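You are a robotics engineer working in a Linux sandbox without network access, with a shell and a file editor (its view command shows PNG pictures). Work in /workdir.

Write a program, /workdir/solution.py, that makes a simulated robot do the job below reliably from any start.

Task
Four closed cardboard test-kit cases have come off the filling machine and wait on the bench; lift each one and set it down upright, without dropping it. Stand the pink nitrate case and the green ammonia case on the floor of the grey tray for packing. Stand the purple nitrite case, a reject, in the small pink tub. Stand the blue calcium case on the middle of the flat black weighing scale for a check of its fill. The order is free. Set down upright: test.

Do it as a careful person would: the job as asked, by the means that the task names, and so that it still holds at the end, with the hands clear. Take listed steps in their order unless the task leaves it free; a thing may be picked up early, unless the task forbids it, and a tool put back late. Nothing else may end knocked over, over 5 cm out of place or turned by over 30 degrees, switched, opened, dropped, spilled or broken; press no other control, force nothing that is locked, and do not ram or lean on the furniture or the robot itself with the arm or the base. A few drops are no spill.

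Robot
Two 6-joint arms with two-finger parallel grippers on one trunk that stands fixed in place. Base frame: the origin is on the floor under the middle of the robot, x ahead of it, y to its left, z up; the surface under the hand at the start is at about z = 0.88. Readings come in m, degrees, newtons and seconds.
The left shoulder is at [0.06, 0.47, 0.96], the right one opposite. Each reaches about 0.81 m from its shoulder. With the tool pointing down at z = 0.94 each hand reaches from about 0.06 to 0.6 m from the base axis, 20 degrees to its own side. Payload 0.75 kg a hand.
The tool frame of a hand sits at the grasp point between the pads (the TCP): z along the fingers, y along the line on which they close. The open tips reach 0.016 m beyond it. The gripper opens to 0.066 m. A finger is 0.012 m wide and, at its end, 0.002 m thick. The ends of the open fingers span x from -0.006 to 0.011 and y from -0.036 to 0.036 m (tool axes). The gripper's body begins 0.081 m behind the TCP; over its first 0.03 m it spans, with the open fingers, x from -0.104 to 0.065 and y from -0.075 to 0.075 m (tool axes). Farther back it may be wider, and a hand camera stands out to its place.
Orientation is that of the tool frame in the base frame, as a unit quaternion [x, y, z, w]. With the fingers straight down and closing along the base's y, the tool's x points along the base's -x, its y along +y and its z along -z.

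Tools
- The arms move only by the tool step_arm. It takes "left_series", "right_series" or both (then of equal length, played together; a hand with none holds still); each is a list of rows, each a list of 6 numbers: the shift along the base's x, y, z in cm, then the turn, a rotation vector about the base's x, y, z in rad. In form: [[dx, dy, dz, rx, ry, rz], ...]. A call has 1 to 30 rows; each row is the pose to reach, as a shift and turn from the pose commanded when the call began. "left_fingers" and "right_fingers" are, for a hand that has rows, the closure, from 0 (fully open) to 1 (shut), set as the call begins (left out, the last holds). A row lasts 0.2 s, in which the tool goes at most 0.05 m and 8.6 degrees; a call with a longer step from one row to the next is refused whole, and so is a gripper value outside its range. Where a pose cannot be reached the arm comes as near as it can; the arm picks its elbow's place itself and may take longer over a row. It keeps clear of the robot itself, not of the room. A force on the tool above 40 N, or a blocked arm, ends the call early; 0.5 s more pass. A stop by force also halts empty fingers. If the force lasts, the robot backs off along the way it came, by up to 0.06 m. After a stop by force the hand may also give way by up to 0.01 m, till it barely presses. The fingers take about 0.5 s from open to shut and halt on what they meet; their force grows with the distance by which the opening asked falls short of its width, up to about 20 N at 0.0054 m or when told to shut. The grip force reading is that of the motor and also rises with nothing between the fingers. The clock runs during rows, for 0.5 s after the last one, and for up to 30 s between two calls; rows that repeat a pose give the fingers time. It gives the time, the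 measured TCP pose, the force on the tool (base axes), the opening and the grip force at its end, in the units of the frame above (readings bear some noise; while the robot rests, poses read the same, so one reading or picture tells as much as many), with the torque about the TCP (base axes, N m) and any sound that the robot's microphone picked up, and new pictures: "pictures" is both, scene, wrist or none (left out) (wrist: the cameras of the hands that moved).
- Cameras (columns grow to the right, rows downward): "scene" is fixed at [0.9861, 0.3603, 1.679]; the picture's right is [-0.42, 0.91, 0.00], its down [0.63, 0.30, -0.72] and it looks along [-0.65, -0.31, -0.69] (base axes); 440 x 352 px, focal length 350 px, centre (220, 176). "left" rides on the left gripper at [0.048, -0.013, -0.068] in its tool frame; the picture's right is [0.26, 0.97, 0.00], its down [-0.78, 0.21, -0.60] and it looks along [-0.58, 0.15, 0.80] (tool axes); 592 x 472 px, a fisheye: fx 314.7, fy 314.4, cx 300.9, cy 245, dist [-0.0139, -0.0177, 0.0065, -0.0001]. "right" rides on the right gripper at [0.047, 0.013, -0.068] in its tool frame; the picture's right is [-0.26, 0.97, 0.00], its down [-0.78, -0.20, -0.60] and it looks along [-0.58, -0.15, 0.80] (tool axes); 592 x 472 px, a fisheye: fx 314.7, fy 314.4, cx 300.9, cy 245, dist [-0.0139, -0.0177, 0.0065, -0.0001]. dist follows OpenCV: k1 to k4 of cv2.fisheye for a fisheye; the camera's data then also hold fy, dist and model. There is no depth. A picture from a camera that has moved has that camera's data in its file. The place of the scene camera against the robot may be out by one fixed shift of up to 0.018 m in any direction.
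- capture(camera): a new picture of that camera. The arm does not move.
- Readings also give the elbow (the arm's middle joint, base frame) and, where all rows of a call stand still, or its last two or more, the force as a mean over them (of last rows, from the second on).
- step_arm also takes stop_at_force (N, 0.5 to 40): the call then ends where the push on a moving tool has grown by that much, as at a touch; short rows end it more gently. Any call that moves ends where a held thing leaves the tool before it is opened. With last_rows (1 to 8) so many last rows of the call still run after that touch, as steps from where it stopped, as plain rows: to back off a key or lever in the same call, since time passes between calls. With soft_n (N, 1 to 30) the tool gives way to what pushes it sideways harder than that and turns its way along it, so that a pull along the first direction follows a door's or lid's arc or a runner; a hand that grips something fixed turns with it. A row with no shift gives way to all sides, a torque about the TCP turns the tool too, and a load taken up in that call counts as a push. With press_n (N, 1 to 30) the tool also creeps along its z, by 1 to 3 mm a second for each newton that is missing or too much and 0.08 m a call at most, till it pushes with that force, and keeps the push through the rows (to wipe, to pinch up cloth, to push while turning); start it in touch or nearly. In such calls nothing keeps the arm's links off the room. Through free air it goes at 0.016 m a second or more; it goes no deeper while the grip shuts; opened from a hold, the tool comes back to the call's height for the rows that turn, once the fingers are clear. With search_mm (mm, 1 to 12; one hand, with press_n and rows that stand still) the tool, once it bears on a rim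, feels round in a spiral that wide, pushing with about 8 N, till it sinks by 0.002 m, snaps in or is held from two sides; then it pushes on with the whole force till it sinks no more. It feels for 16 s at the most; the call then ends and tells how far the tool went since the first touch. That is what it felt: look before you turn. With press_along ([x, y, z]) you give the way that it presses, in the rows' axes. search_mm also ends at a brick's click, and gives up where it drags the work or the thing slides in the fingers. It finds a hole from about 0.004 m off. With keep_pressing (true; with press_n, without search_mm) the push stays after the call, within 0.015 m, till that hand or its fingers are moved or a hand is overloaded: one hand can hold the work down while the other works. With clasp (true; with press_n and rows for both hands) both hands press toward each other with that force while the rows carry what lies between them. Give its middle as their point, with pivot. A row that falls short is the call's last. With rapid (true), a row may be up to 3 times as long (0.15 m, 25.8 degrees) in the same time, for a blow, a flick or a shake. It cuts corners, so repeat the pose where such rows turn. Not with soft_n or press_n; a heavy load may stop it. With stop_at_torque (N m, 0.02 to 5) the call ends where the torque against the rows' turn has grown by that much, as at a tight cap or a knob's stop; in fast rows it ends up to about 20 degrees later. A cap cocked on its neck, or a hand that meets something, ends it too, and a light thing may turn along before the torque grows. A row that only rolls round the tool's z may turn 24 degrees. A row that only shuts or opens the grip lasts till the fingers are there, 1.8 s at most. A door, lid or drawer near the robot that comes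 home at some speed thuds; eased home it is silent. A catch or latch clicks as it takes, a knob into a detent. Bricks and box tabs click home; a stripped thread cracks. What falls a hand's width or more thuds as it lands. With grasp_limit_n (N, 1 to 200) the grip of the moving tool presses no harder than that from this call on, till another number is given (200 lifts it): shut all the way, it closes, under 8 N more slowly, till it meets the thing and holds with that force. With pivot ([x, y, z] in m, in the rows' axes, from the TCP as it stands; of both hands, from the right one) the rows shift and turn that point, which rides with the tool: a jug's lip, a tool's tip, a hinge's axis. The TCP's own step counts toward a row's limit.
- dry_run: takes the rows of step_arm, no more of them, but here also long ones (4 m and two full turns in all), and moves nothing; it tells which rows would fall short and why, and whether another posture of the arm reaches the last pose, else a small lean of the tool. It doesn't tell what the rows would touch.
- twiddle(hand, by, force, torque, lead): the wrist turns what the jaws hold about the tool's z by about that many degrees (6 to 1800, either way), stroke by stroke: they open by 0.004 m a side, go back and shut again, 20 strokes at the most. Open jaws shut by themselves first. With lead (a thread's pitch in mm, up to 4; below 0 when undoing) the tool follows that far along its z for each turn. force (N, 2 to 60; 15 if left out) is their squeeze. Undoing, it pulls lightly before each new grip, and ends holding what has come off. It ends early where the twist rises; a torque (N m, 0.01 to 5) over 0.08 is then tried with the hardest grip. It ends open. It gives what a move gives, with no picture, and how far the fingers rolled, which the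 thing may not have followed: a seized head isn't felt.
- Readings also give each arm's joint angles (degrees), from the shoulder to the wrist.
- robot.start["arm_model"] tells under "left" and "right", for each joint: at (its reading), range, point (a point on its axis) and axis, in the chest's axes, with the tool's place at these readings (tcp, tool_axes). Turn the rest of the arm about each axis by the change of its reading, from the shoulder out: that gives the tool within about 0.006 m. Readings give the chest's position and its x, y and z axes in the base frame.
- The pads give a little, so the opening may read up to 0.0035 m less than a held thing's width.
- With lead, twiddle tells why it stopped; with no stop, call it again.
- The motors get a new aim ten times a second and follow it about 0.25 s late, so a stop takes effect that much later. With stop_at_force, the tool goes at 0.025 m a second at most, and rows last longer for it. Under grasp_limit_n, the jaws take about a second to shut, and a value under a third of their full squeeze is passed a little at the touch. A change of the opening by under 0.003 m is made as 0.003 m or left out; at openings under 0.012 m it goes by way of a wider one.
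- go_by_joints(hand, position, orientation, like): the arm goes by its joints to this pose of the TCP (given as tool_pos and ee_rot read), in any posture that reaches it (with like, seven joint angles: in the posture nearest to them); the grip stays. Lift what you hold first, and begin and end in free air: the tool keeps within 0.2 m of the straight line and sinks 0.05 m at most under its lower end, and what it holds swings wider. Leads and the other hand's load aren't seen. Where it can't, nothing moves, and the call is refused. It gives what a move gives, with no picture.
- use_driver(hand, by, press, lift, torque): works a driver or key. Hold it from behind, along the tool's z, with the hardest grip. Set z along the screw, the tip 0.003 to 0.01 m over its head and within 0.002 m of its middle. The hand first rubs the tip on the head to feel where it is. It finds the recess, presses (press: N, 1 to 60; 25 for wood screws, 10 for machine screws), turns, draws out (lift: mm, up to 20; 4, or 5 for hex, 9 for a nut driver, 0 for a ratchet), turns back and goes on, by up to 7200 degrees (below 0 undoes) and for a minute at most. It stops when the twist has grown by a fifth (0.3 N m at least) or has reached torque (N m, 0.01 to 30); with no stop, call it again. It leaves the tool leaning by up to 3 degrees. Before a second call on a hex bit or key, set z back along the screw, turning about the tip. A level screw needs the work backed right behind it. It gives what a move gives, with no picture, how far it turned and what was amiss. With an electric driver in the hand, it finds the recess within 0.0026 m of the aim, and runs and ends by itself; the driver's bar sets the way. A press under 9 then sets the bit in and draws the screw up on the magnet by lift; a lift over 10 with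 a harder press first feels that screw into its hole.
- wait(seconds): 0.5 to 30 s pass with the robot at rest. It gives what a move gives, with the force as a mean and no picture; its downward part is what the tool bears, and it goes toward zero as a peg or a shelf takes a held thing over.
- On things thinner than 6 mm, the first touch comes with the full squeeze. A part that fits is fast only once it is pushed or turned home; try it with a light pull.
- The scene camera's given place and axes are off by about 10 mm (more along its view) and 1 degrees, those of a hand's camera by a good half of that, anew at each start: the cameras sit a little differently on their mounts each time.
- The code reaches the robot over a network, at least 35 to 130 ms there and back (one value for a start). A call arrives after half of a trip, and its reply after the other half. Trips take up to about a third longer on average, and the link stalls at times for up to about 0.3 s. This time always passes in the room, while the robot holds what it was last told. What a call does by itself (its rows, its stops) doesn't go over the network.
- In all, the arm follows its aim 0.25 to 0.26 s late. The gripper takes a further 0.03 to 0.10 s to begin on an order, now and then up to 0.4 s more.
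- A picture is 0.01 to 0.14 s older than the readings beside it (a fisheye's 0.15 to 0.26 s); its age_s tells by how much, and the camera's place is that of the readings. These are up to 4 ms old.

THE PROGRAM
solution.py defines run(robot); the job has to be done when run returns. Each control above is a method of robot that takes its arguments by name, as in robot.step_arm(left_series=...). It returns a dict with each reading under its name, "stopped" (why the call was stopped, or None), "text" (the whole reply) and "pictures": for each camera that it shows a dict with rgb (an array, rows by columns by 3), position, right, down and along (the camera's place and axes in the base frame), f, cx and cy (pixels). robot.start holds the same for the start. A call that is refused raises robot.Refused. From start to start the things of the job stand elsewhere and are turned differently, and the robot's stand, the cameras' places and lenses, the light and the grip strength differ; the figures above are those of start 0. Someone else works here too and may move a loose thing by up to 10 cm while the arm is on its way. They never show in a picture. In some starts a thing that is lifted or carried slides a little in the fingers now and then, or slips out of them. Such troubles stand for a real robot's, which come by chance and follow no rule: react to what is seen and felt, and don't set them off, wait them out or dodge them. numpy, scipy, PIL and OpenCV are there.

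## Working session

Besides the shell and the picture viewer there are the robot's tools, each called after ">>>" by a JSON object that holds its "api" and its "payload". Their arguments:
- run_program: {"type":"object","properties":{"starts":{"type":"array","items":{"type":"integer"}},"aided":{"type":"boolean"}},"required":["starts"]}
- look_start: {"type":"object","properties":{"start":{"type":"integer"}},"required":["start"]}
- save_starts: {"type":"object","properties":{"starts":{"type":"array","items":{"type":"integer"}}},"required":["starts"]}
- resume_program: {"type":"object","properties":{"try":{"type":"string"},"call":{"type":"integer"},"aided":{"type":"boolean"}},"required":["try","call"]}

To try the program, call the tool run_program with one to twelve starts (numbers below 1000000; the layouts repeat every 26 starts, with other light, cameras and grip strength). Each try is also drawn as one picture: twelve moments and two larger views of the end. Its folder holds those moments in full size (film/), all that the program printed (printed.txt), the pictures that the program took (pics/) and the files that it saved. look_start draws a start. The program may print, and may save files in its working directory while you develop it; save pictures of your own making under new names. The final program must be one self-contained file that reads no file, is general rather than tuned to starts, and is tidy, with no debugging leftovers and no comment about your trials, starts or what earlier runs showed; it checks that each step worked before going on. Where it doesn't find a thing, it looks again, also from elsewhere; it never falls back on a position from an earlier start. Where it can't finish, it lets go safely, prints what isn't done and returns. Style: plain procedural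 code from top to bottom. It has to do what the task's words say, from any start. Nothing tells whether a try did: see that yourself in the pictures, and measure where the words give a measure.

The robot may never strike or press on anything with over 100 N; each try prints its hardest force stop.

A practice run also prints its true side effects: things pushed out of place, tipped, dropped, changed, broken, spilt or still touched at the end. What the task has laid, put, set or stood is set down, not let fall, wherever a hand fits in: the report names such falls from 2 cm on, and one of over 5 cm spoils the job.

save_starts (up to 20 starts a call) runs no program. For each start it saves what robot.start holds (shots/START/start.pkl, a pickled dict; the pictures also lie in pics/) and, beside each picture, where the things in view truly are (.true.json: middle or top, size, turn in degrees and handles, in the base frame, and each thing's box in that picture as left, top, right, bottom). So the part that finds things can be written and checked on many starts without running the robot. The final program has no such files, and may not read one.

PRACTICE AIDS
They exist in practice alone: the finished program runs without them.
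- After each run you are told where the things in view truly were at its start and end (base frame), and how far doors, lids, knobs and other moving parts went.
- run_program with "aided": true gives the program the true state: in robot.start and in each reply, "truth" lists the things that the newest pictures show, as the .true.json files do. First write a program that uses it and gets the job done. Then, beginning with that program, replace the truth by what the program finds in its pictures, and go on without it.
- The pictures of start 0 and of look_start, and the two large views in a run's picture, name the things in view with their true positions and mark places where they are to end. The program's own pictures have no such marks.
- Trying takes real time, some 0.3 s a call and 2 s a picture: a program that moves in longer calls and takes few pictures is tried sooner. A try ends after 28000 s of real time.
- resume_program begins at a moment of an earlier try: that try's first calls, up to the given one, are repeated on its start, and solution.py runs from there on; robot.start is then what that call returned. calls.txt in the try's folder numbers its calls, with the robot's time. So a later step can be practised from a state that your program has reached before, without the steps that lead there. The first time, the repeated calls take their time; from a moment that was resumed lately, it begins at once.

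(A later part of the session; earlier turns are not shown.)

View /workdir/runs/012_start147/film.png

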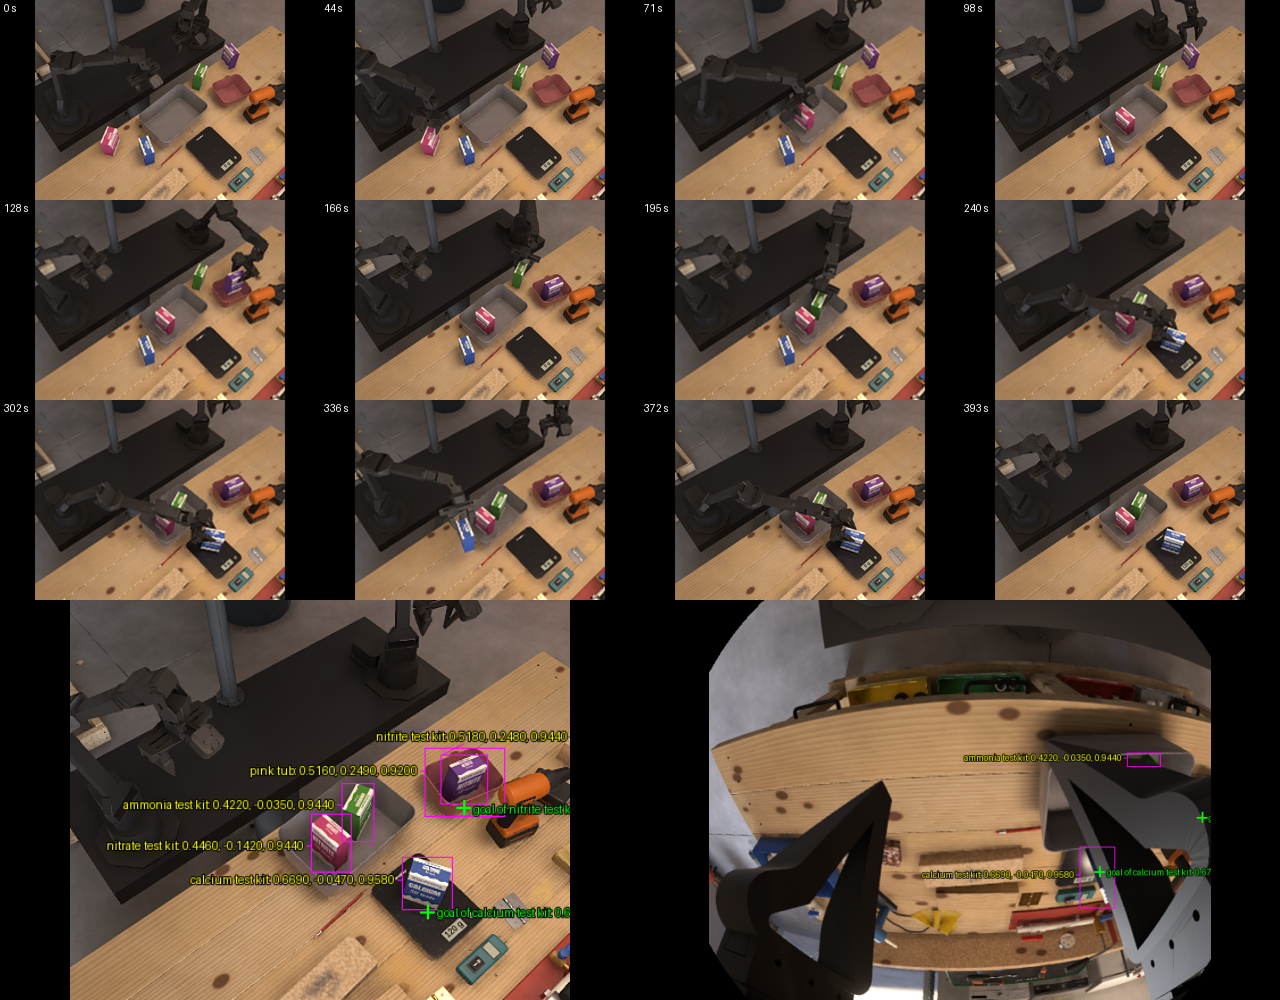

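```bash
cd /workdir && cat solution.py | sed -n 1,700p
```

```text
"""Stand four test-kit cases in the tray, in the tub and on the scale.

Lengths are in metres and angles in radians; places are in the base frame.
"""
from copy import copy
from types import SimpleNamespace

import cv2
import numpy as np
from scipy.optimize import least_squares
from scipy.spatial.transform import Rotation

BENCH = 0.88
BENCH_X, BENCH_Y = (0.21, 0.82), (-0.64, 0.64)
DEG = np.pi / 180
UP = np.array([0.0, 0.0, 1.0])

CASES = ("nitrate", "ammonia", "nitrite", "calcium")
GOALS = {"nitrate": "tray", "ammonia": "tray", "nitrite": "tub", "calcium": "scale"}
CONTAINERS = ("tray", "tub")
FLOORS = {"tray": BENCH + 0.003, "tub": BENCH + 0.003, "scale": BENCH + 0.018}
CASE_SIZE = np.array([0.085, 0.045, 0.12])

# Length, width, height, corner radius, and how far the foot is drawn in.
SHAPES = {name: (*CASE_SIZE, 0.0, 0.0) for name in CASES}
SHAPES.update(tray=(0.30, 0.20, 0.10, 0.035, 0.012), tub=(0.18, 0.14, 0.08, 0.03, 0.01),
              scale=(0.22, 0.17, 0.018, 0.012, 0.0), drill=(0.10, 0.042, 0.042, 0.0, 0.0))
DRILL_HEAD = BENCH + 0.18
DRILL_BOUNDS = (0.22, 0.085, 0.235, 0.03, 0.0)
PAN_OFFSET = 0.018

# Red, green and blue of the bench's wood, relative to a neutral grey.
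WOOD = np.array([1.145, 1.0, 0.755])
# Hue and its spread in degrees, and least strength, in the plane of log(R/G), log(B/G).
COLOURS = {"nitrate": (29, 14, 0.28), "nitrite": (64, 19, 0.22), "calcium": (120, 30, 0.24),
           "ammonia": (-124, 28, 0.28), "tub": (-5, 19, 0.27), "drill": (-55, 16, 0.68)}

# Outline of an open finger as the hand camera sees it, in the tool frame.
FINGER_OUTLINE = np.array([[0.0167, 0.049, -0.02], [0.0098, 0.033, 0.016],
                           [-0.0004, 0.033, 0.016], [-0.0196, 0.0377, -0.04]])
OPEN_WIDTH = 0.066


# ---------------------------------------------------------------- geometry

def turn(vector):
    return Rotation.from_rotvec(vector).as_matrix()


def turn_of(matrix):
    return Rotation.from_matrix(matrix).as_rotvec()


def about_z(angle):
    c, s = np.cos(angle), np.sin(angle)
    return np.array([[c, -s, 0.0], [s, c, 0.0], [0.0, 0.0, 1.0]])


def wrap(angle, period=2 * np.pi):
    return (angle + period / 2) % period - period / 2


def length(vectors):
    return np.linalg.norm(vectors, axis=-1)


def ramp(value, low, high):
    return np.clip((value - low) / (high - low), 0, 1)


def combinations(*ranges):
    return np.stack(np.meshgrid(*ranges), -1).reshape(-1, len(ranges))


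def make_thing(name, x, y, yaw, z=None):
    """A thing stands with the middle of its foot at pos and is turned by rot."""
    if z is None:
        z = DRILL_HEAD if name == "drill" else BENCH
    return SimpleNamespace(name=name, pos=np.array([x, y, z], float), rot=about_z(yaw), shape=SHAPES[name])


def yaw_of(thing):
    return np.arctan2(thing.rot[1, 0], thing.rot[0, 0])


def rim_of(shape, inset=0.0):
    """Corners of a shape's outline, counter-clockwise."""
    a, b, _, radius, _ = shape
    steps = np.linspace(0, np.pi / 2, 4) if radius else [0.0]
    corners = []
    for quarter, signs in enumerate(((1, 1), (-1, 1), (-1, -1), (1, -1))):
        centre = (np.array([a, b]) / 2 - radius - inset) * signs
        corners += [centre + radius * np.array([np.cos(t + quarter * np.pi / 2), np.sin(t + quarter * np.pi / 2)])
                    for t in steps]
    return np.array(corners)


def beside(thing, points):
    """How far points lie outside a thing's outline (below zero within it), and how high above its foot."""
    a, b, height, radius, taper = thing.shape
    local = (points - thing.pos) @ thing.rot
    x, y = np.abs(local[..., 0]) - a / 2 + radius, np.abs(local[..., 1]) - b / 2 + radius
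    side = np.hypot(np.maximum(x, 0), np.maximum(y, 0)) + np.minimum(np.maximum(x, y), 0) - radius
    return side + taper * ramp(local[..., 2], height, 0), local[..., 2]


def distance_to(thing, points):
    """Distance of points from a thing, or from a container's wall; below zero inside."""
    side, level = beside(thing, points)
    if thing.name in CONTAINERS:
        side = np.abs(side + 0.002) - 0.002
    over = level - thing.shape[2]
    return np.hypot(np.maximum(side, 0), np.maximum(over, 0)) + np.minimum(np.maximum(side, over), 0)


# ---------------------------------------------------------------- pictures

def to_pixels(picture, points):
    """Pixels of points that are given in the camera's own axes."""
    x, y, z = np.moveaxis(points, -1, 0)
    if "dist" in picture:
        radius = np.hypot(x, y) + 1e-12
        angle = np.arctan2(radius, z)
        scale = angle * np.polyval([*picture["dist"][::-1], 1], np.minimum(angle, 1.3) ** 2) / radius
    else:
        scale = 1 / np.maximum(z, 1e-3)
    return np.stack([picture["cx"] + picture["f"] * scale * x,
                     picture["cy"] + picture.get("fy", picture["f"]) * scale * y], -1)


def project(view, points):
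    return to_pixels(view.picture, (points - view.pos) @ view.rot)


def sample(image, pixels):
    """Values of an image at pixels; zero outside it."""
    grid = pixels.reshape(-1, pixels.shape[-2], 2).astype(np.float32)
    values = cv2.remap(image, grid[..., 0], grid[..., 1], cv2.INTER_LINEAR)
    return values.reshape(pixels.shape[:-1] + image.shape[2:])


def camera_axes(picture):
    u, _, v = np.linalg.svd(np.array([picture["right"], picture["down"], picture["along"]]).T)
    return u @ v


def white_balance(pictures, mount=None):
    """Gains that take out a camera's colour cast. Most of what is bright in the plane of the bench is wood."""
    points = np.dstack(np.meshgrid(np.linspace(0.25, 0.65, 60), np.linspace(*BENCH_Y, 160), BENCH))
    colours = []
    for picture in pictures:
        pixels = to_pixels(picture, (points - picture["position"]) @ camera_axes(picture))
        colours.append(sample(picture["rgb"], pixels)[sample(usable_pixels(picture, mount), pixels) > 0.99])
    colours = np.vstack(colours) + 1.0
    bright = colours[(colours[:, 1] > np.median(colours[:, 1])) & (colours.max(1) < 250)]
    return WOOD / np.median(bright / bright[:, 1:2], 0)


def colour_maps(rgb, usable, gains):
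    """How much each pixel looks like each thing."""
    smooth = cv2.GaussianBlur(np.float32(np.minimum(rgb * gains, 255 * gains.min())), (0, 0), 0.8) + 6
    a, b = np.log(smooth[..., 0] / smooth[..., 1]), np.log(smooth[..., 2] / smooth[..., 1])
    light = smooth.mean(2)
    wood = (usable > 0) & (light > 110) & (np.hypot(a - 0.13, b + 0.27) < 0.15)
    wood_light = np.median(light[wood]) if wood.sum() > 2000 else 160.0
    light = light / wood_light
    strength, hue = np.hypot(a, b), np.arctan2(b, a) / DEG
    maps = {name: ramp(strength, 0.75 * least, 1.25 * least) * ramp(np.abs(wrap(hue - middle, 360)), spread + 4, spread - 4)
            for name, (middle, spread, least) in COLOURS.items()}
    coloured = np.minimum(sum(maps.values()), 1)
    warmth = 0.43 * a - 0.9 * b
    plain = ramp(warmth, 0.23, 0.15) * (1 - coloured)
    maps["wood"] = (1 - coloured - plain) * ramp(light, 0.2, 0.35)
    maps["white"] = plain * ramp(light, 1.0, 1.2)
    maps["tray"] = plain * ramp(light, 0.2, 0.35) - maps["white"] * 0.5
    maps["scale"] = (1 - coloured) * np.maximum(ramp(light, 0.5, 0.35), 0.3 * plain)
    maps["shade"] = np.sqrt(smooth / wood_light)
    return {name: image.astype(np.float32) for name, image in maps.items()}


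def finger_points(width=OPEN_WIDTH):
    """Points along the outlines of both fingers, the outline's direction there, and the finger's side."""
    points, ways, sides = [], [], []
    corners = FINGER_OUTLINE - [0, (OPEN_WIDTH - width) / 2, 0]
    for side in (-1, 1):
        for start, end, count in zip(corners, corners[1:], (14, 4, 14)):
            points.append(np.linspace(start, end, count + 2)[1:-1] * [1, side, 1])
            ways += [(end - start) * [1, side, 1] / length(end - start)] * count
            sides += [side] * count
    return np.vstack(points), np.array(ways), np.array(sides)


def fit_mount(pictures, mount):
    """Where the camera truly sits on the hand, from the open fingers in several of its pictures."""
    red = np.percentile([picture["rgb"][..., 0] for picture in pictures], 75, axis=0)
    red = cv2.GaussianBlur(red.astype(np.float32), (0, 0), 1.0)
    points, ways, sides = finger_points()

    def outline(shift, twist):
        rot = turn(twist) @ mount.rot
        pixels = to_pixels(pictures[0], (points - mount.pos - shift) @ rot)
        along = to_pixels(pictures[0], (points + 1e-4 * ways - mount.pos - shift) @ rot) - pixels
        return pixels, along[..., ::-1] * [-1, 1] * (sides / length(along))[..., None]

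    shifts = combinations(np.arange(-15, 16, 1.5), np.arange(-12, 13, 1.5), np.arange(-18, 19, 3.0)) / 1000
    pixels, normals = outline(shifts[:, None], np.zeros(3))
    contrast = np.clip(sample(red, pixels + 5 * normals) - sample(red, pixels - 5 * normals), -30, 70)
    error = np.r_[shifts[(contrast @ np.where(points[:, 2] > 0.015, 3, 1)).argmax()], 0, 0, 0]
    for reach in (10, 5, 3):
        pixels, normals = outline(error[:3], error[3:])
        strip = pixels[:, None] + np.arange(-reach, reach + 0.1, 0.25)[:, None] * normals[:, None]
        rise = sample(red, strip + normals[:, None]) - sample(red, strip - normals[:, None])
        target, weight = strip[np.arange(len(strip)), rise.argmax(1)], ramp(rise.max(1), 0, 15)
        error = least_squares(lambda e: np.r_[weight * ((outline(e[:3], e[3:])[0] - target) * normals).sum(1),
                                              e[:3] / 0.003, e[3:] / 0.005], error, loss="soft_l1", x_scale=1e-3).x
    return SimpleNamespace(pos=mount.pos + error[:3], rot=turn(error[3:]) @ mount.rot)


def usable_pixels(picture, mount=None, width=OPEN_WIDTH):
    """The part of a picture that shows the room: not the border, the lens's rim or the fingers."""
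    rows, columns = picture["rgb"].shape[:2]
    usable = np.zeros((rows, columns), np.uint8)
    usable[2:-2, 2:-2] = 1
    if mount is not None:
        v, u = np.indices(usable.shape)
        usable[np.hypot(u - picture["cx"], v - picture["cy"]) > 318] = 0
        corners = np.vstack([[0.04, 0.066, -0.056], [0.028, 0.060, -0.038], FINGER_OUTLINE,
                             [-0.034, 0.039, -0.055], [-0.03, 0.035, -0.085], [0.04, 0.07, -0.085]])
        corners = corners - [0, (OPEN_WIDTH - width) / 2, 0]
        outline = np.linspace(corners, np.roll(corners, -1, 0), 8, axis=1).reshape(-1, 3)
        for side in (-1, 1):
            pixels = to_pixels(picture, (outline * [1, side, 1] - mount.pos) @ mount.rot).astype(np.int32)
            cv2.fillPoly(usable, [pixels], 0)
            cv2.polylines(usable, [pixels], True, 0, 7)
    return usable.astype(np.float32)


def make_view(picture, usable, gains, lever=(0.0, 0.0, 0.0)):
    """A picture ready for measuring; lever is the point, in the camera's axes, about which its pose errs."""
    return SimpleNamespace(picture=picture, usable=usable, gains=gains, lever=np.array(lever),
                           maps=colour_maps(picture["rgb"], usable, gains))


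def aim(view, pos, rot, doubt):
    """Set a view's expected pose; doubt is its uncertainty in metres and radians."""
    view.pos, view.rot, view.doubt, view.expected = pos, rot, doubt, (pos + rot @ view.lever, rot)


def likeness(view, name):
    return view.maps[name] + 0.8 * view.maps["white"] if name in CASES else view.maps[name]


# ---------------------------------------------------------------- finding things

def silhouette(view, thing):
    """A mask of the pixels that a thing covers."""
    mask = np.zeros(view.usable.shape, np.uint8)
    pixels = project(view, edges_of(thing, view)[0])
    cv2.fillConvexPoly(mask, cv2.convexHull(np.clip(pixels, -2000, 2000).astype(np.int32)), 1)
    return mask


def evidence_for(view, name, distance):
    """Per pixel, how much it looks like the thing, and how much it speaks for (+) or against (-) it being there."""
    member = view.maps[name]
    if name in CASES:
        apart = cv2.distanceTransform(np.uint8(member < 0.7), cv2.DIST_L2, 3) * distance / view.picture["f"]
        member = member + 0.8 * view.maps["white"] * ramp(apart, 0.02, 0.012)
    return member * view.usable, (1.3 * member - 0.3 - 0.7 * view.maps["wood"]) * view.usable


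def search(views, name, centre, span, z=None, screens=(), pitch=0.004):
    """The upright pose within span of centre whose silhouettes best cover the thing's colour and no more.

    A box's silhouette is its top plus the sides that face the camera, so the evidence is laid out on
    level slices through the box, and box filters sum it for all places at once.
    """
    margin = max(0.016, 2 * pitch)
    a, b, height, _, taper = SHAPES[name]
    half = np.array([a - taper, b - taper]) / 2
    foot = make_thing(name, 0, 0, 0, z).pos[2]
    count = int((span + length(half) + 2 * margin) / pitch)
    ticks = np.arange(-count, count + 1) * pitch
    grid = np.stack(np.meshgrid(ticks, ticks, indexing="ij"), -1)
    layers = []
    for view in views:
        distance = length(view.pos - [*centre, foot + height / 2])
        member, evidence = evidence_for(view, name, distance)
        image = np.dstack([evidence + member, -member])
        for screen in screens:
            image[silhouette(view, screen) > 0] = 0
        image = cv2.GaussianBlur(image, (0, 0), 0.4 * pitch * view.picture["f"] / distance)
        slices = []
        for level in foot + height * np.array([1.0, 0.9, 0.7, 0.5, 0.3, 0.1]):
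            points = np.dstack([grid + centre, np.full(grid.shape[:2], level)])
            weight = distance / np.maximum(length(points - view.pos), 0.05) ** 3
            slices.append(sample(image, project(view, points)) * weight[..., None])
        top, walls = slices[0] * max(view.pos[2] - foot - height, 0) * pitch, np.mean(slices[1:], 0) * height
        layers.append((view, np.float32(np.dstack([top, walls]))))
    best, found = -np.inf, None
    for yaw in np.arange(0, 180, 1500 * pitch) * DEG:
        axes = about_z(yaw)[:2, :2]
        places = grid @ axes.T
        lookup = np.float32(places[..., ::-1] / pitch + count)
        score = np.zeros(grid.shape[:2], np.float32)
        for view, layer in layers:
            layer = cv2.split(sample(layer, lookup))
            eye = np.float32((view.pos[:2] - centre) @ axes - grid)
            for top, walls, grow in ((layer[0], layer[2], 0.0), (layer[1], layer[3], margin)):
                steps = np.round((half + grow) / pitch - 0.5).astype(int)
                score += cv2.boxFilter(top, -1, tuple(2 * steps[::-1] + 1), normalize=False)
                for axis, size in enumerate(((2 * steps[1] + 1, 1), (1, 2 * steps[0] + 1))):
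                    line = cv2.boxFilter(walls, -1, size, normalize=False)
                    for side in (-1, 1):
                        facing = np.maximum(side * eye[..., axis] - float(half[axis] + grow), 0)
                        score += facing * np.roll(line, -side * steps[axis], axis)
        x, y = np.moveaxis(places + centre, -1, 0)
< truncated lines 318-392 >
...points - thing.pos) @ thing.rot, target=pixels + offsets[pick, None] * normals,
                           normals=normals, weight=weight, offset=offsets[pick], outer=outer)


def register(view, things, motions, screens=(), gap=8):
    """Move a camera by whichever motion (a shift and a turn) best puts the things' colours inside their outlines."""
    pivot = view.pos + view.rot @ view.lever
    turns = turn(motions[:, 3:])
    score = np.zeros(len(motions))
    for thing in things:
        points, ways, outer = edges_of(thing, view)
        keep = outer & ~hidden(view, points, [t for t in (*things, *screens) if t is not thing])
        if keep.any():
            pixels, further = (project(view, (at[keep] - pivot - motions[:, None, :3]) @ turns + pivot)
                               for at in (points, points + 1e-4 * ways))
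            normals = (further - pixels)[..., ::-1] * [-1, 1] / (length(further - pixels)[..., None] + 1e-12)
            image = cv2.GaussianBlur(np.dstack([likeness(view, thing.name), view.usable]), (0, 0), gap / 3)
            inside, outside = sample(image, pixels - gap * normals), sample(image, pixels + gap * normals)
            score += ((inside[..., 0] - outside[..., 0]) * inside[..., 1] * outside[..., 1]).sum(1)
    best = score.argmax()
    view.rot = turns[best] @ view.rot
    view.pos = pivot + motions[best, :3] - view.rot @ view.lever


def refine(views, things, loose, reaches, screens=()):
    """Shift the cameras, and the loose things, till the things' edges lie on those in the pictures.

    loose gives, by a thing's name, how far it may shift and turn (six numbers).
    """
    items = [*views, *things]
    doubts = 1e-6 + np.array([np.repeat(v.doubt, 6 // len(v.doubt)) for v in views]
                             + [loose.get(t.name, [0] * 6) for t in things])
    priors = [v.expected for v in views] + [(t.pos, t.rot) for t in things]
    levers = [v.lever for v in views] + [np.zeros(3)] * len(things)
    for reach in reaches:
        found = []
        for i, view in enumerate(views):
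            for j, thing in enumerate(things, len(views)):
                others = [t for t in (*things, *screens) if t is not thing]
                edges = find_edges(view, thing, others, reach if "dist" in view.picture else max(3, reach // 3))
                if edges:
                    found.append((i, j, edges))
        for tolerance in (0.5 * reach, 0.3 * reach, 0.2 * reach + 0.3):
            pivots = [item.pos + item.rot @ lever for item, lever in zip(items, levers)]
            drift = np.array([[*(pivot - pos), *turn_of(item.rot @ rot.T)]
                              for item, pivot, (pos, rot) in zip(items, pivots, priors)])
            matrix, vector = np.diag(doubts.ravel() ** -2), -(drift / doubts ** 2).ravel()
            for i, j, edges in found:
                view, thing = items[i], items[j]
                points = edges.local @ thing.rot.T + thing.pos
                pixels = project(view, points)
                miss = ((edges.target - pixels) * edges.normals).sum(1)
                slope = ((project(view, points + 1e-5 * np.eye(3)[:, None]) - pixels) * edges.normals).sum(2).T / 1e-5
                rows = np.c_[-slope, -np.cross(points - pivots[i], slope), slope, np.cross(points - thing.pos, slope)]
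                weight = edges.weight / (1 + (miss / tolerance) ** 2) ** 2 / (1.5 + 0.35 * reach) ** 2
                index = np.r_[6 * i:6 * i + 6, 6 * j:6 * j + 6]
                matrix[np.ix_(index, index)] += rows.T @ (rows * weight[:, None])
                vector[index] += rows.T @ (miss * weight)
            for item, pivot, lever, change in zip(items, pivots, levers, np.linalg.solve(matrix, vector).reshape(-1, 6)):
                item.rot = turn(change[3:]) @ item.rot
                item.pos = pivot + change[:3] - item.rot @ lever


def agreement(view, thing, others=()):
    """The share of a thing's visible edge points that show where they should, and how many there are."""
    edges = find_edges(view, thing, [t for t in others if t.name != thing.name], 4)
    if not edges:
        return 0.0, 0
    return float(np.mean(edges.weight * (np.abs(edges.offset) <= 2))), len(edges.weight)


# ---------------------------------------------------------------- the arms
#
# A place of the hand is [x, y, z, heading, lean]: the middle between the pads, the
# direction in which the fingers lean away from straight down, and by how much.

PAD = np.array([0.0045, 0.0, 0.008])
TRAVEL_HEIGHT = 1.17
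CARRY_HEIGHT = 1.13


def make_arm(side, start):
    model = start["arm_model"][side]
    joints = np.array(model["point"])
    arm = SimpleNamespace(side=side, sign=1 if side == "left" else -1, shoulder=joints[1] + start["chest position"],
                          upper=length(joints[3] - joints[1]), fore=length(joints[5] - joints[3]),
                          hand=length(model["tcp"] - joints[5]), offsets=np.zeros(9), sightings=[])
    read_arm(arm, start)
    picture = start["pictures"][side]
    arm.mount = SimpleNamespace(pos=(picture["position"] - arm.pos) @ arm.rot, rot=arm.rot.T @ camera_axes(picture))
    return arm


def read_arm(arm, reply):
    arm.pos = np.array(reply[arm.side + "_tool_pos"], float)
    arm.rot = Rotation.from_quat(reply[arm.side + "_ee_rot"]).as_matrix()
    arm.width = reply[arm.side + "_width"]
    arm.force = np.array(reply[arm.side + "_wrist_force"], float)


def holding(arm):
    return abs(arm.width - CASE_SIZE[1]) < 0.006


def posture(arm, pos, rot):
    """The elbow-up posture for tool poses: joint places and axes, and the margin left to the arm's limits."""
    tool = rot[..., 2]
    wrist = pos - arm.hand * tool
    span = wrist - arm.shoulder
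    stretch, out = length(span), length(span[..., :2])
    ahead = span * [1, 1, 0] / out[..., None]
    raised = np.arctan2(span[..., 2], out) + np.arccos(np.clip(
        (arm.upper ** 2 + stretch ** 2 - arm.fore ** 2) / (2 * arm.upper * stretch), -1, 1))
    elbow = arm.shoulder + arm.upper * (np.cos(raised)[..., None] * ahead + np.sin(raised)[..., None] * UP)
    forearm = (wrist - elbow) / length(wrist - elbow)[..., None]
    across = np.cross(UP, ahead)
    hinge = np.cross(forearm, tool)
    hinge /= length(hinge)[..., None] + 1e-9
    bend, twist, roll = (np.arccos(np.clip((u * v).sum(-1), -1, 1)) / DEG
                         for u, v in ((forearm, tool), (hinge, across), (hinge, rot[..., 1])))
    margin = np.minimum.reduce([arm.upper + arm.fore - 0.004 - stretch, out - 0.07, stretch - 0.16,
                                (raised / DEG - 11) / 300, (bend - 14) / 1000, (122 - bend) / 1000,
                                (140 - twist) / 1000, (155 - roll) / 1000])
    axes = np.stack([np.broadcast_to(UP, tool.shape), across, across, forearm, hinge, tool], -1)
    return SimpleNamespace(elbow=elbow, wrist=wrist, axes=axes, margin=margin)


def leverage(arm, pos, rot):
    """How the hand shifts and turns against its reading for offsets of the six joints and of the shoulder's place."""
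    pose = posture(arm, pos, rot)
    joints = (arm.shoulder, arm.shoulder, pose.elbow, pose.wrist, pose.wrist, pose.wrist)
    levers = np.stack([pos - joint for joint in joints], -1)
    matrix = np.zeros(pos.shape[:-1] + (6, 9))
    matrix[..., :3, :6] = np.cross(pose.axes, levers, axis=-2)
    matrix[..., :3, 6:] = np.eye(3)
    matrix[..., 3:, :6] = pose.axes
    return matrix


def moved_by(error, pos, rot):
    return pos + error[..., :3], turn(error[..., 3:].reshape(-1, 3)).reshape(rot.shape) @ rot


def corrected(arm, pos, rot):
    """Where the hand truly is at this reading."""
    return moved_by(leverage(arm, pos, rot) @ arm.offsets, pos, rot)


def seen_pose(view):
    """Where a hand is by the fitted pose of its camera."""
    rot = view.rot @ view.arm.mount.rot.T
    return view.pos - rot @ view.arm.mount.pos, rot


def learn_offsets(arm, views):
    """Fit the arm's offsets to the poses that its camera's pictures have shown."""
    noise = np.repeat([0.003, 0.5 * DEG], 3)
    for view in views:
        (pos, rot), (read_pos, read_rot) = seen_pose(view), view.reading
        error = np.r_[pos - read_pos, turn_of(rot @ read_rot.T)]
        arm.sightings.append((leverage(arm, read_pos, read_rot) / noise[:, None], error / noise))
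    matrices, errors = map(np.array, zip(*arm.sightings))
    prior = np.diag(1 / np.r_[np.array([1.2, 0.7, 0.7, 3, 2, 3]) * DEG, [0.004] * 3])
    weights = np.ones(len(errors))
    for _ in range(4):
        arm.offsets = np.linalg.lstsq(np.vstack([*(matrices * weights[:, None, None]), prior]),
                                      np.r_[(errors * weights[:, None]).ravel(), np.zeros(9)], rcond=None)[0]
        weights = 1 / np.hypot(1, length(matrices @ arm.offsets - errors) / 3)


def true_pose(places):
    heading, lean = places[..., 3], places[..., 4]
    side = np.stack([-np.sin(heading), np.cos(heading), 0 * heading], -1)
    tool = np.stack([np.sin(lean) * np.cos(heading), np.sin(lean) * np.sin(heading), -np.cos(lean)], -1)
    rot = np.stack([np.cross(side, tool), side, tool], -1)
    return places[..., :3] - rot @ PAD, rot


def reading_for(arm, places):
    """What the arm reads when its hand truly is at these places."""
    true = reading = true_pose(places)
    for _ in range(2):
        reading = moved_by(-leverage(arm, *reading) @ arm.offsets, *true)
    return reading


def hand_pose(arm):
    return corrected(arm, arm.pos, arm.rot)


def place_from(pos, rot):
    heading = np.arctan2(-rot[0, 1], rot[1, 1])
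    return np.r_[pos + rot @ PAD, heading, np.arctan2(rot[:2, 2] @ about_z(heading)[:2, 0], -rot[2, 2])]


def place_of(arm):
    return place_from(*hand_pose(arm))


def bearing(arm, points):
    return np.arctan2(points[..., 1] - arm.shoulder[1], points[..., 0] - arm.shoulder[0])


def ease(arm, places):
    return posture(arm, *reading_for(arm, places)).margin


def raised_to(arm, places, height, lowest):
    """The places at that height, or as near under it as the arm reaches, down to lowest."""
    tries = np.repeat(places[..., None, :], 16, -2)
    tries[..., 2] = np.linspace(np.maximum(height, lowest), lowest, 16, axis=-1)
    fits = ease(arm, tries) > 0.003
    fits[..., -1] = True
    return np.take_along_axis(tries, fits.argmax(-1)[..., None, None], -2)[..., 0, :]


def route(arm, start, end, height):
    """Places from start up to that height, round the shoulder, and down to end."""
    ends = np.array([start, end])
    angle = bearing(arm, ends)
    polar = np.c_[length(ends[:, :2] - arm.shoulder[:2]), angle, ends[:, 2], wrap(ends[:, 3] - angle), ends[:, 4]]
    radius, angle, z, swing, lean = np.linspace(polar[0], polar[1], 14).T
    over = np.c_[arm.shoulder[0] + radius * np.cos(angle), arm.shoulder[1] + radius * np.sin(angle), z, angle + swing, lean]
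    over = raised_to(arm, over, np.maximum(z, height), np.minimum(z, ends[:, 2].min()))
    over[[0, -1], 2] = np.maximum(over[[0, -1], 2], ends[:, 2])
    ends[:, 3] = over[[0, -1], 3]
    return np.vstack([np.linspace(ends[0], over[0], 5)[:-1], over, np.linspace(over[-1], ends[1], 5)[1:]])


def timed(arm, path, speed):
    """Places a row apart along a path, from its start, setting off and ending gently; speed is in metres a row."""
    path = np.array(path)
    path[:, 3] = np.unwrap(path[:, 3])
    places = np.vstack([*np.linspace(path[:-1], path[1:], 6, endpoint=False, axis=1), path[-1]])
    steps, elbow = np.diff(places, axis=0), np.diff(posture(arm, *reading_for(arm, places)).elbow, axis=0)
    cost = np.maximum.reduce([length(steps[:, :3]), 0.4 * length(steps[:, 3:]), 1.5 * length(elbow)])
    cost = np.r_[0, np.cumsum(cost + 1e-9)] / speed
    count = int(np.ceil(cost[-1] + 2))
    pace = np.minimum(np.minimum(np.arange(count) + 1, count - np.arange(count)) / 3, 1)
    marks = np.r_[0, np.cumsum(pace)] / pace.sum() * cost[-1]
    return np.stack([np.interp(marks, cost, column) for column in places.T], -1)


def step(cell, **orders):
    try:
        reply = cell.robot.step_arm(**orders)
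    except cell.robot.Refused as refusal:
        return {"stopped": f"refused: {refusal}"}
    for arm in cell.arms:
        read_arm(arm, reply)
    return reply


def follow(cell, paths, speed=0.03):
    """Move hands along paths of places, given as pairs of arm and path. False if that didn't get to the end.

    The joints' friction can read as a force that stops a call, so the move is taken up again a few times.
    """
    timings = [timed(arm, path, speed) for arm, path in paths]
    total = max(map(len, timings)) - 1
    timings = [places[np.minimum(np.arange(total + 1), len(places) - 1)] for places in timings]
    loaded = [arm for arm, _ in paths if holding(arm)]
    first = stops = 0
    while first < total:
        count = min(29, total - first)
        orders = {}
        for (arm, _), places in zip(paths, timings):
            pos, rot = reading_for(arm, places[first:first + count + 1])
            rows = np.c_[100 * (pos - arm.pos), turn_of(rot @ arm.rot.T)]
            rows = rows[1:] - rows[0] * ramp(np.arange(1, count + 1), min(count, 6), 0)[:, None]
            orders[arm.side + "_series"] = within_limits(np.vstack([rows, rows[-1]]))
        reply = step(cell, **orders)
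        if reply["stopped"] or any("out of reach" in key for key in reply):
            stops += 1
            count = 1 + sum(length(places[first:first + count + 1, :3] - place_of(arm)[:3])
                            for (arm, _), places in zip(paths, timings)).argmin()
        if stops > 4 or not all(map(holding, loaded)):
            return False
        first += count
    return True


def within_limits(rows):
    """The rows, held back wherever one would step farther than a row may."""
    kept = [np.zeros(6)]
    for row in rows:
        shift, twist = row[:3] - kept[-1][:3], turn_of(turn(row[3:]) @ turn(kept[-1][3:]).T)
        share = 1 / max(1, length(shift) / 4.5, length(twist) / (8 * DEG))
        kept.append(np.r_[kept[-1][:3] + share * shift, turn_of(turn(share * twist) @ turn(kept[-1][3:]))])
    return np.array(kept[1:]).tolist()


def nudge(cell, arm, shift, twist=(0.0, 0.0, 0.0)):
    """A short, slow move by a shift and a turn."""
    count = min(int(max(length(shift) / 0.008, length(twist) / (3 * DEG))) + 1, 29)
    rows = np.outer(np.minimum(np.arange(1, count + 2) / count, 1), np.r_[100 * shift, twist])
    step(cell, **{arm.side + "_series": within_limits(rows)})


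def settle(cell, arm, place, within=0.002):
    """Make up for the soft joints' lag till the hand is at the place or is blocked; gives the distance that is left."""
    pos, rot = reading_for(arm, place)
    loaded = holding(arm)
    for _ in range(3):
        shift, twist = pos - arm.pos, turn_of(rot @ arm.rot.T)
        if length(shift) < within and length(twist) < within / 0.1 or loaded and not holding(arm):
            break
        nudge(cell, arm, shift, twist)
        if length(pos - arm.pos) > 0.02:
```

```bash
cd /workdir && sed -n 700,1030p solution.py
```

```text
        if length(pos - arm.pos) > 0.02:
            break
    return length(pos - arm.pos)


def set_fingers(cell, arm, closure):
    step(cell, **{arm.side + "_series": [[0.0] * 6] * 4, arm.side + "_fingers": closure})


def go(cell, arm, place, height=TRAVEL_HEIGHT, speed=0.03):
    return follow(cell, [(arm, route(arm, place_of(arm), place, height))], speed)


# ---------------------------------------------------------------- keeping track of the bench
#
# cell.things is the map and cell.memory is the bench as the fixed camera last saw each part of it.
# cell.lost names what isn't where the map has it, cell.vouched what a search has found still there.

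UPRIGHT = (0.03, 0.03, 0, 0, 0, 0.5)
SLACK = (0.002, 0.002, 0, 0, 0, 2 * DEG)


def shot_of(arm, picture):
    return SimpleNamespace(arm=arm, picture=picture, reading=(arm.pos, arm.rot), width=arm.width)


def expect(view, doubt):
    """Aim a hand camera's view by the arm's reading and the offsets learnt so far."""
    pos, rot = corrected(view.arm, *view.reading)
    aim(view, pos + rot @ view.arm.mount.pos, rot @ view.arm.mount.rot, doubt)


def hand_view(shot):
    mount = shot.arm.mount
    view = make_view(shot.picture, usable_pixels(shot.picture, mount, shot.width), shot.arm.gains, -mount.pos @ mount.rot)
    view.arm, view.reading = shot.arm, shot.reading
    expect(view, (0.005, 1.0 * DEG))
    return view


def scene_view(cell, picture):
    """The fixed camera's view, without the parts that the arms and their loads cover."""
    usable = usable_pixels(picture)
    for arm in cell.arms:
        pos, rot = hand_pose(arm)
        pose = posture(arm, pos, rot)
        balls = [(pos + rot @ point, radius) for point, radius in (
            ((0, 0, -0.01), 0.05), ((0, 0, -0.08), 0.09), ((-0.07, 0, -0.13), 0.06))]
        balls += [(point, 0.055) for point in np.linspace(arm.shoulder, pose.elbow, 7)]
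        balls += [(point, 0.055) for point in np.linspace(pose.elbow, pose.wrist, 8)]
        balls += [(pos - drop * UP, 0.06) for drop in (0.01, 0.07) if holding(arm)]
        for point, radius in balls:
            local = (point - cell.scene.pos) @ cell.scene.rot
            if local[2] > 0.1:
                u, v = to_pixels(picture, local)
                cv2.circle(usable, (int(u), int(v)), int(picture["f"] * radius / local[2]), 0, -1)
    view = make_view(picture, usable, cell.scene.gains)
    aim(view, cell.scene.pos, cell.scene.rot, cell.scene.doubt)
    return view


def look(cell, arms):
    """Views from these hands as they stand, followed by the fixed camera's."""
    pictures = step(cell, **{arm.side + "_series": [[0.0] * 6] for arm in arms}, pictures="both")["pictures"]
    return [hand_view(shot_of(arm, pictures[arm.side])) for arm in arms] + [scene_view(cell, pictures["scene"])]


def pinned(view):
    fixed = copy(view)
    aim(fixed, view.pos, view.rot, (0, 0))
    return fixed


def support(views, things, others):
    """How many edge points of the things show where they should, and how many ought to."""
    shares, counts = np.reshape([agreement(view, thing, others) for view in views for thing in things], (-1, 2)).T
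    return shares @ counts, counts.sum()


def fair_views(views, thing):
    """The views that look down on a thing steeply enough, or from near enough, to judge where it is."""
    ways = [view.pos - thing.pos for view in views]
    return [view for view, way in zip(views, ways)
            if way[2] > 0.6 * length(way[:2]) or thing.name != "scale" and length(way) < 0.3]


def screens_for(name, things):
    """The tray's shaded walls are as dark as the scale, so they are left out when looking for that."""
    return [things["tray"]] if name == "scale" else []


def search_bench(views, name, things):
    return search(views, name, np.mean([BENCH_X, BENCH_Y], 1), 0.68, screens=screens_for(name, things), pitch=0.012)


def shows(views, thing, others, share):
    """Whether that share of a thing's edges shows where it should."""
    shown, due = support(fair_views(views, thing), [thing], others)
    return shown > max(share * due, 25)


def floor_at(cell, point):
    """The height at which a case stands at this point."""
    return max([BENCH] + [floor for name, floor in FLOORS.items() if beside(cell.things[name], point)[0] < 0])


def find_again(cell, views, name):
    """Look for a lost thing where it was, near there and all over the bench, and keep the pose whose edges show best."""
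    old, screens = cell.things[name], screens_for(name, cell.things)
    others = [thing for thing in cell.things.values() if thing.name not in cell.lost]
    guesses = [copy(old)]
    for rough in (search(views, name, old.pos[:2], 0.16, screens=screens, pitch=0.008),
                  search_bench(views, name, cell.things)):
        near = search(views, name, rough.pos[:2], 0.04, floor_at(cell, rough.pos) if name in CASES else None, screens)
        for way in ((0, 0, 0), (1, 0, 0), (-1, 0, 0), (0, 1, 0), (0, -1, 0)):
            guesses.append(copy(near))
            guesses[-1].pos = near.pos + near.rot @ np.multiply(way, near.shape[:3]) / 10
    for guess in guesses:
        refine(views, [guess], {name: UPRIGHT}, (24, 14, 8, 4), others)
    new = max(guesses, key=lambda guess: np.dot(support(views, [guess], others), (1, -0.3)))
    if shows(views, new, others, 0.4):
        cell.things[name] = new
        cell.lost.discard(name)
        if length(new.pos - old.pos) < 0.01:
            cell.vouched.add(name)


def map_bench(cell, scene, shots):
    """Find all things, the fixed camera's true pose and the arms' offsets from the first pictures."""
    hands = [hand_view(shot) for shot in shots]
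    views, things, names = [scene, *hands], cell.things, (*FLOORS, *CASES)
    for name in names:
        things[name] = search_bench(views, name, things)
    for doubt, reaches in ((3.0, (36, 24, 14)), (1.5, (30, 24, 14, 8, 4)), (1.0, (14, 8, 4, 4))):
        for view in hands:
            expect(view, (0.003, doubt * DEG))
        if doubt > 1:
            for name in names:
                things[name] = search(views, name, things[name].pos[:2], 0.04, screens=screens_for(name, things))
        fitted = list(things.values())
        refine(views, fitted, dict.fromkeys(names, UPRIGHT), reaches)
        for arm in cell.arms:
            arm.sightings = []
            own = [view for view in hands if view.arm is arm]
            learn_offsets(arm, [view for view in own if support([view], fitted, fitted)[0] > 45] or own)
    views = [pinned(view) for view in views]
    things["drill"] = search(views, "drill", search_bench(views, "drill", things).pos[:2], 0.04)
    cell.lost = {name for name in names if not shows(views, things[name], fitted, 0.6)}
    for name in names:
        if name in cell.lost:
            find_again(cell, views, name)
    cell.homes = [things[name].pos for name in CASES if name not in cell.lost]
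    cell.scene = scene
    aim(scene, scene.pos, scene.rot, (0.001, 0.1 * DEG))


def remember(cell, scene):
    cell.memory = np.where(scene.usable[..., None] > 0, scene.maps["shade"], cell.memory)


def put_on_map(cell, thing):
    """Note a thing's new place; what the fixed camera saw of the old and the new place no longer holds."""
    for place in (cell.things[thing.name], thing):
        cell.memory[cv2.dilate(silhouette(cell.scene, place), np.ones((5, 5))) > 0] = 0
    cell.things[thing.name] = thing
    cell.vouched.discard(thing.name)


def sameness(cell, scene, thing):
    """The share of spots along a thing's edges that the fixed camera shows as before; None if too few are known."""
    points = edges_of(thing, scene)[0]
    patches = project(scene, points)[:, None] + np.argwhere(np.ones((7, 7))) - 3
    known = sample(scene.usable * (cell.memory[..., 0] > 0), patches).min(1) > 0.99
    known &= ~hidden(scene, points, [other for other in cell.things.values() if other is not thing])
    if known.sum() < 10:
        return None
    now, before = (np.log(sample(image, patches[known])) for image in (scene.maps["shade"], cell.memory))
    now, before = now - now.mean(1, keepdims=True), before - before.mean(1, keepdims=True)
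    return np.mean(2 * (now * before).sum((1, 2)) > 0.8 * (now ** 2 + before ** 2).sum((1, 2)))


def fit_view(view, things, screens):
    """Find a hand camera's pose from the mapped things, starting where it is expected and from a coarse search."""
    guesses = [copy(view), copy(view)]
    shifts = np.arange(-0.012, 0.013, 0.003)
    register(guesses[1], things, combinations(shifts, shifts, shifts, [0], [0], [0]), screens)
    refine(guesses, things, {}, (14, 8, 4), screens)
    best = max(guesses, key=lambda guess: support([guess], things, things + screens)[0])
    view.pos, view.rot = best.pos, best.rot


def review(cell, views, held=None):
    """Sharpen the map with new views, the fixed camera's last. False if a thing is no longer where the map has it."""
    things = [thing for name, thing in cell.things.items() if name not in (held, *cell.lost)]
    screens = [cell.things[name] for name in ("drill", held) if name]
    same = {thing.name: sameness(cell, views[-1], thing) for thing in things}
    moved = {name for name, share in same.items() if share is not None and share < 0.6}
    things = [thing for thing in things if thing.name not in ("drill", *moved)]
    for view in views[:-1]:
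        fit_view(view, things, screens)
    refine(views, things, dict.fromkeys(same, SLACK), (14, 8, 4, 4), screens)
    for thing in things:
        shown, due = support(fair_views(views, thing), [thing], things + screens)
        if due >= 20 and shown < due * (0.5 if same[thing.name] is None else 0.25) and thing.name not in cell.vouched:
            moved.add(thing.name)
    remember(cell, views[-1])
    cell.lost |= moved
    return not moved


def measure_grip(view, name, grip):
    """How the case sits between the fingers, given how it did before; None if the picture doesn't tell.

    Only the edges of its top show the depth, and the background can mimic them, so many depths are tried.
    """
    case = make_thing(name, 0, 0, 0, 0.0)
    pos, rot = true_pose(place_at(np.zeros(4), grip))
    same, slid, mount = copy(view), copy(view), view.arm.mount
    for guess in (same, slid):
        aim(guess, pos + rot @ mount.pos, rot @ mount.rot, (0.01, 0.004, 0.01, 2 * DEG, 10 * DEG, 2 * DEG))
    shifts = np.arange(-0.018, 0.019, 0.002)
    motions = combinations(shifts, [-0.002, 0, 0.002], shifts, [0], np.arange(-21, 22, 3) * DEG, [0])
    register(slid, [case], motions, gap=12)
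    refine([same, slid], [case], {}, (24, 14, 8, 4))
    guesses = [same, slid]
    for rise in np.arange(-0.008, grip[1] + 0.009, 0.004):
        guesses.append(copy(slid))
        guesses[-1].pos = slid.pos + (pos[2] + rise - seen_pose(slid)[0][2]) * UP
    refine(guesses[2:], [case], {}, (14, 8, 4))
    x, _, z, _, lean = np.transpose([place_from(*seen_pose(guess)) for guess in guesses])
    grips = np.c_[lean, CASE_SIZE[2] - z, x]
    shares, counts = np.transpose([agreement(guess, case) for guess in guesses])
    colour = (view.maps[name] - 0.3) * view.usable
    cover = np.array([(colour * silhouette(guess, case)).sum() for guess in guesses])
    unlikely = 2 * np.minimum(length((grips - grip) / [0.1, 0.01, 0.01]), 1) + 25 * ramp(grips[:, 1] - grip[1], 0.006, 0.014)
    best = (counts * (shares - 0.5) + cover / 200 - unlikely).argmax()
    return grips[best] if shares[best] > 0.5 and counts[best] >= 12 else None


def held_case(arm, name, grip):
    """Where a case is that this hand holds with that grip."""
    (pos, rot), (local_pos, local_rot) = hand_pose(arm), true_pose(place_at(np.zeros(4), grip))
    return SimpleNamespace(name=name, pos=pos - rot @ local_rot.T @ local_pos, rot=rot @ local_rot.T, shape=SHAPES[name])


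# ---------------------------------------------------------------- choosing grips and spots
#
# A grip is [lean, depth, shift]: the hand's lean against the case, and how far the pads
# sit under its top and ahead of its middle. A spot is [x, y, z, heading] of a case's foot.

# Balls (x, y, z, radius in the tool frame) that cover a finger, from its inner face, and the hand.
FINGER_BALLS = np.array([[0.005, 0.0, 0.012, 0.005], [0.004, 0.001, 0.0, 0.008],
                         [-0.004, 0.007, -0.02, 0.009], [0.010, 0.007, -0.02, 0.009],
                         [-0.007, 0.012, -0.033, 0.010], [0.016, 0.012, -0.033, 0.010],
                         [-0.011, 0.016, -0.046, 0.012], [0.021, 0.016, -0.046, 0.012],
                         [-0.015, 0.022, -0.062, 0.014], [0.018, 0.022, -0.062, 0.014]])
HAND_BALLS = np.array([[x, y, -0.086, 0.019] for x in (-0.013, 0.013) for y in np.linspace(-0.06, 0.06, 5)]
                      + [[0.052, y, -0.08, 0.02] for y in (-0.01, 0.01)]
                      + [[x, 0.0, -0.125, 0.035] for x in (-0.085, -0.05, 0.0)] + [[0.0, 0.0, -0.16, 0.038]])
# A strong lean with the pads ahead of the middle would put the camera against the case.
GRIPS = np.array([[lean * DEG, depth, shift] for lean in range(0, 75, 5) for depth in (0.014, 0.02, 0.028)
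                  for shift in (-0.022, 0.0, 0.022) if shift <= 0 or lean <= 30])
# The highest cost of a move that is planned, and of one that is carried on with a case in the hand.
WORKABLE, BEARABLE = 25, 300


def obstacles_for(cell, name):
    """All other things; the drill's head stands for the whole drill."""
    drill = cell.things["drill"]
    whole = SimpleNamespace(name="drill", pos=drill.pos * [1, 1, 0] + BENCH * UP, rot=drill.rot, shape=DRILL_BOUNDS)
    return [whole] + [thing for thing in cell.things.values() if thing.name not in (name, "drill")]


def hand_room(arm, places, obstacles, width=OPEN_WIDTH):
    """The least distance of hand and forearm from the obstacles."""
    pos, rot = true_pose(places)
    pose = posture(arm, pos, rot)
    finger = FINGER_BALLS + [0, width / 2, 0, 0]
    balls = np.vstack([finger, finger * [1, -1, 1, 1], HAND_BALLS])
    centres = np.concatenate([pos[..., None, :] + balls[:, :3] @ np.swapaxes(rot, -1, -2),
                              np.linspace(pose.wrist, pose.elbow, 5, axis=-2)], -2)
    radii = np.r_[balls[:, 3], np.full(5, 0.04)]
    return np.min([(distance_to(thing, centres) - radii).min(-1) for thing in obstacles], 0)


def case_room(spots, obstacles):
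    """The least distance from the obstacles of a case that stands at these spots."""
    rim = rim_of(SHAPES[CASES[0]])
    x, y = np.linspace(rim, np.roll(rim, -1, 0), 4, endpoint=False).reshape(-1, 2).T
    c, s = np.cos(spots[..., 3:]), np.sin(spots[..., 3:])
    points = spots[..., None, :3] + np.stack([c * x - s * y, s * x + c * y, 0 * c * x], -1)
    return np.min([distance_to(thing, points).min(-1) for thing in obstacles], 0)


def place_at(spots, grips):
    """The hand's places for a case that stands at these spots and is held with these grips."""
    x, y, z, heading = np.moveaxis(spots, -1, 0)
    lean, depth, shift = np.moveaxis(grips, -1, 0)
    return np.stack(np.broadcast_arrays(x + shift * np.cos(heading), y + shift * np.sin(heading),
                                        z + CASE_SIZE[2] - depth, heading, lean), -1)


def drawn_back(places, rise=0.065):
    """Places from which the open hand comes in along its fingers, or goes out to."""
    back = rise * np.tan(np.clip(places[..., 4], 0, 45 * DEG))
    heading = places[..., 3]
    return places + np.stack(np.broadcast_arrays(-back * np.cos(heading), -back * np.sin(heading), rise, 0, 0), -1)


def strain(room, comfort):
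    """A cost that is one where there is just that much room, and grows without bound as the room runs out."""
    return (comfort / np.maximum(room, 1e-6)) ** 2


def visit_costs(cell, arm, name, grips, spots):
    """For each grip and spot, how hard it is to come and go with the open hand, and to lift the case clear."""
    places, obstacles = place_at(spots, grips[:, None]), obstacles_for(cell, name)
    out, up = drawn_back(places), places.copy()
    up[..., 2] += np.where(spots[:, 2] > FLOORS["tray"], 0.02, 0.11)
    costs = 0.5 * strain(np.minimum.reduce([ease(arm, places), ease(arm, out), ease(arm, up) + 0.004]), 0.008)
    able = costs < BEARABLE
    costs[able] += strain(np.minimum(hand_room(arm, places[able], obstacles),
                                     hand_room(arm, (2 * places + out)[able] / 3, obstacles)), 0.014)
    return costs


def pick_costs(cell, arm, name, spots):
    """For each grip and spot, the cost of taking the case from there. Leans that have failed with it cost more."""
    lean, depth, shift = GRIPS.T
    own = ((lean - 20 * DEG) / (45 * DEG)) ** 2 + ((0.028 - depth) / 0.012) ** 2 + (shift / 0.025) ** 2
    own += sum(np.abs(lean - failed) < 8 * DEG for failed in cell.failed[name])
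```

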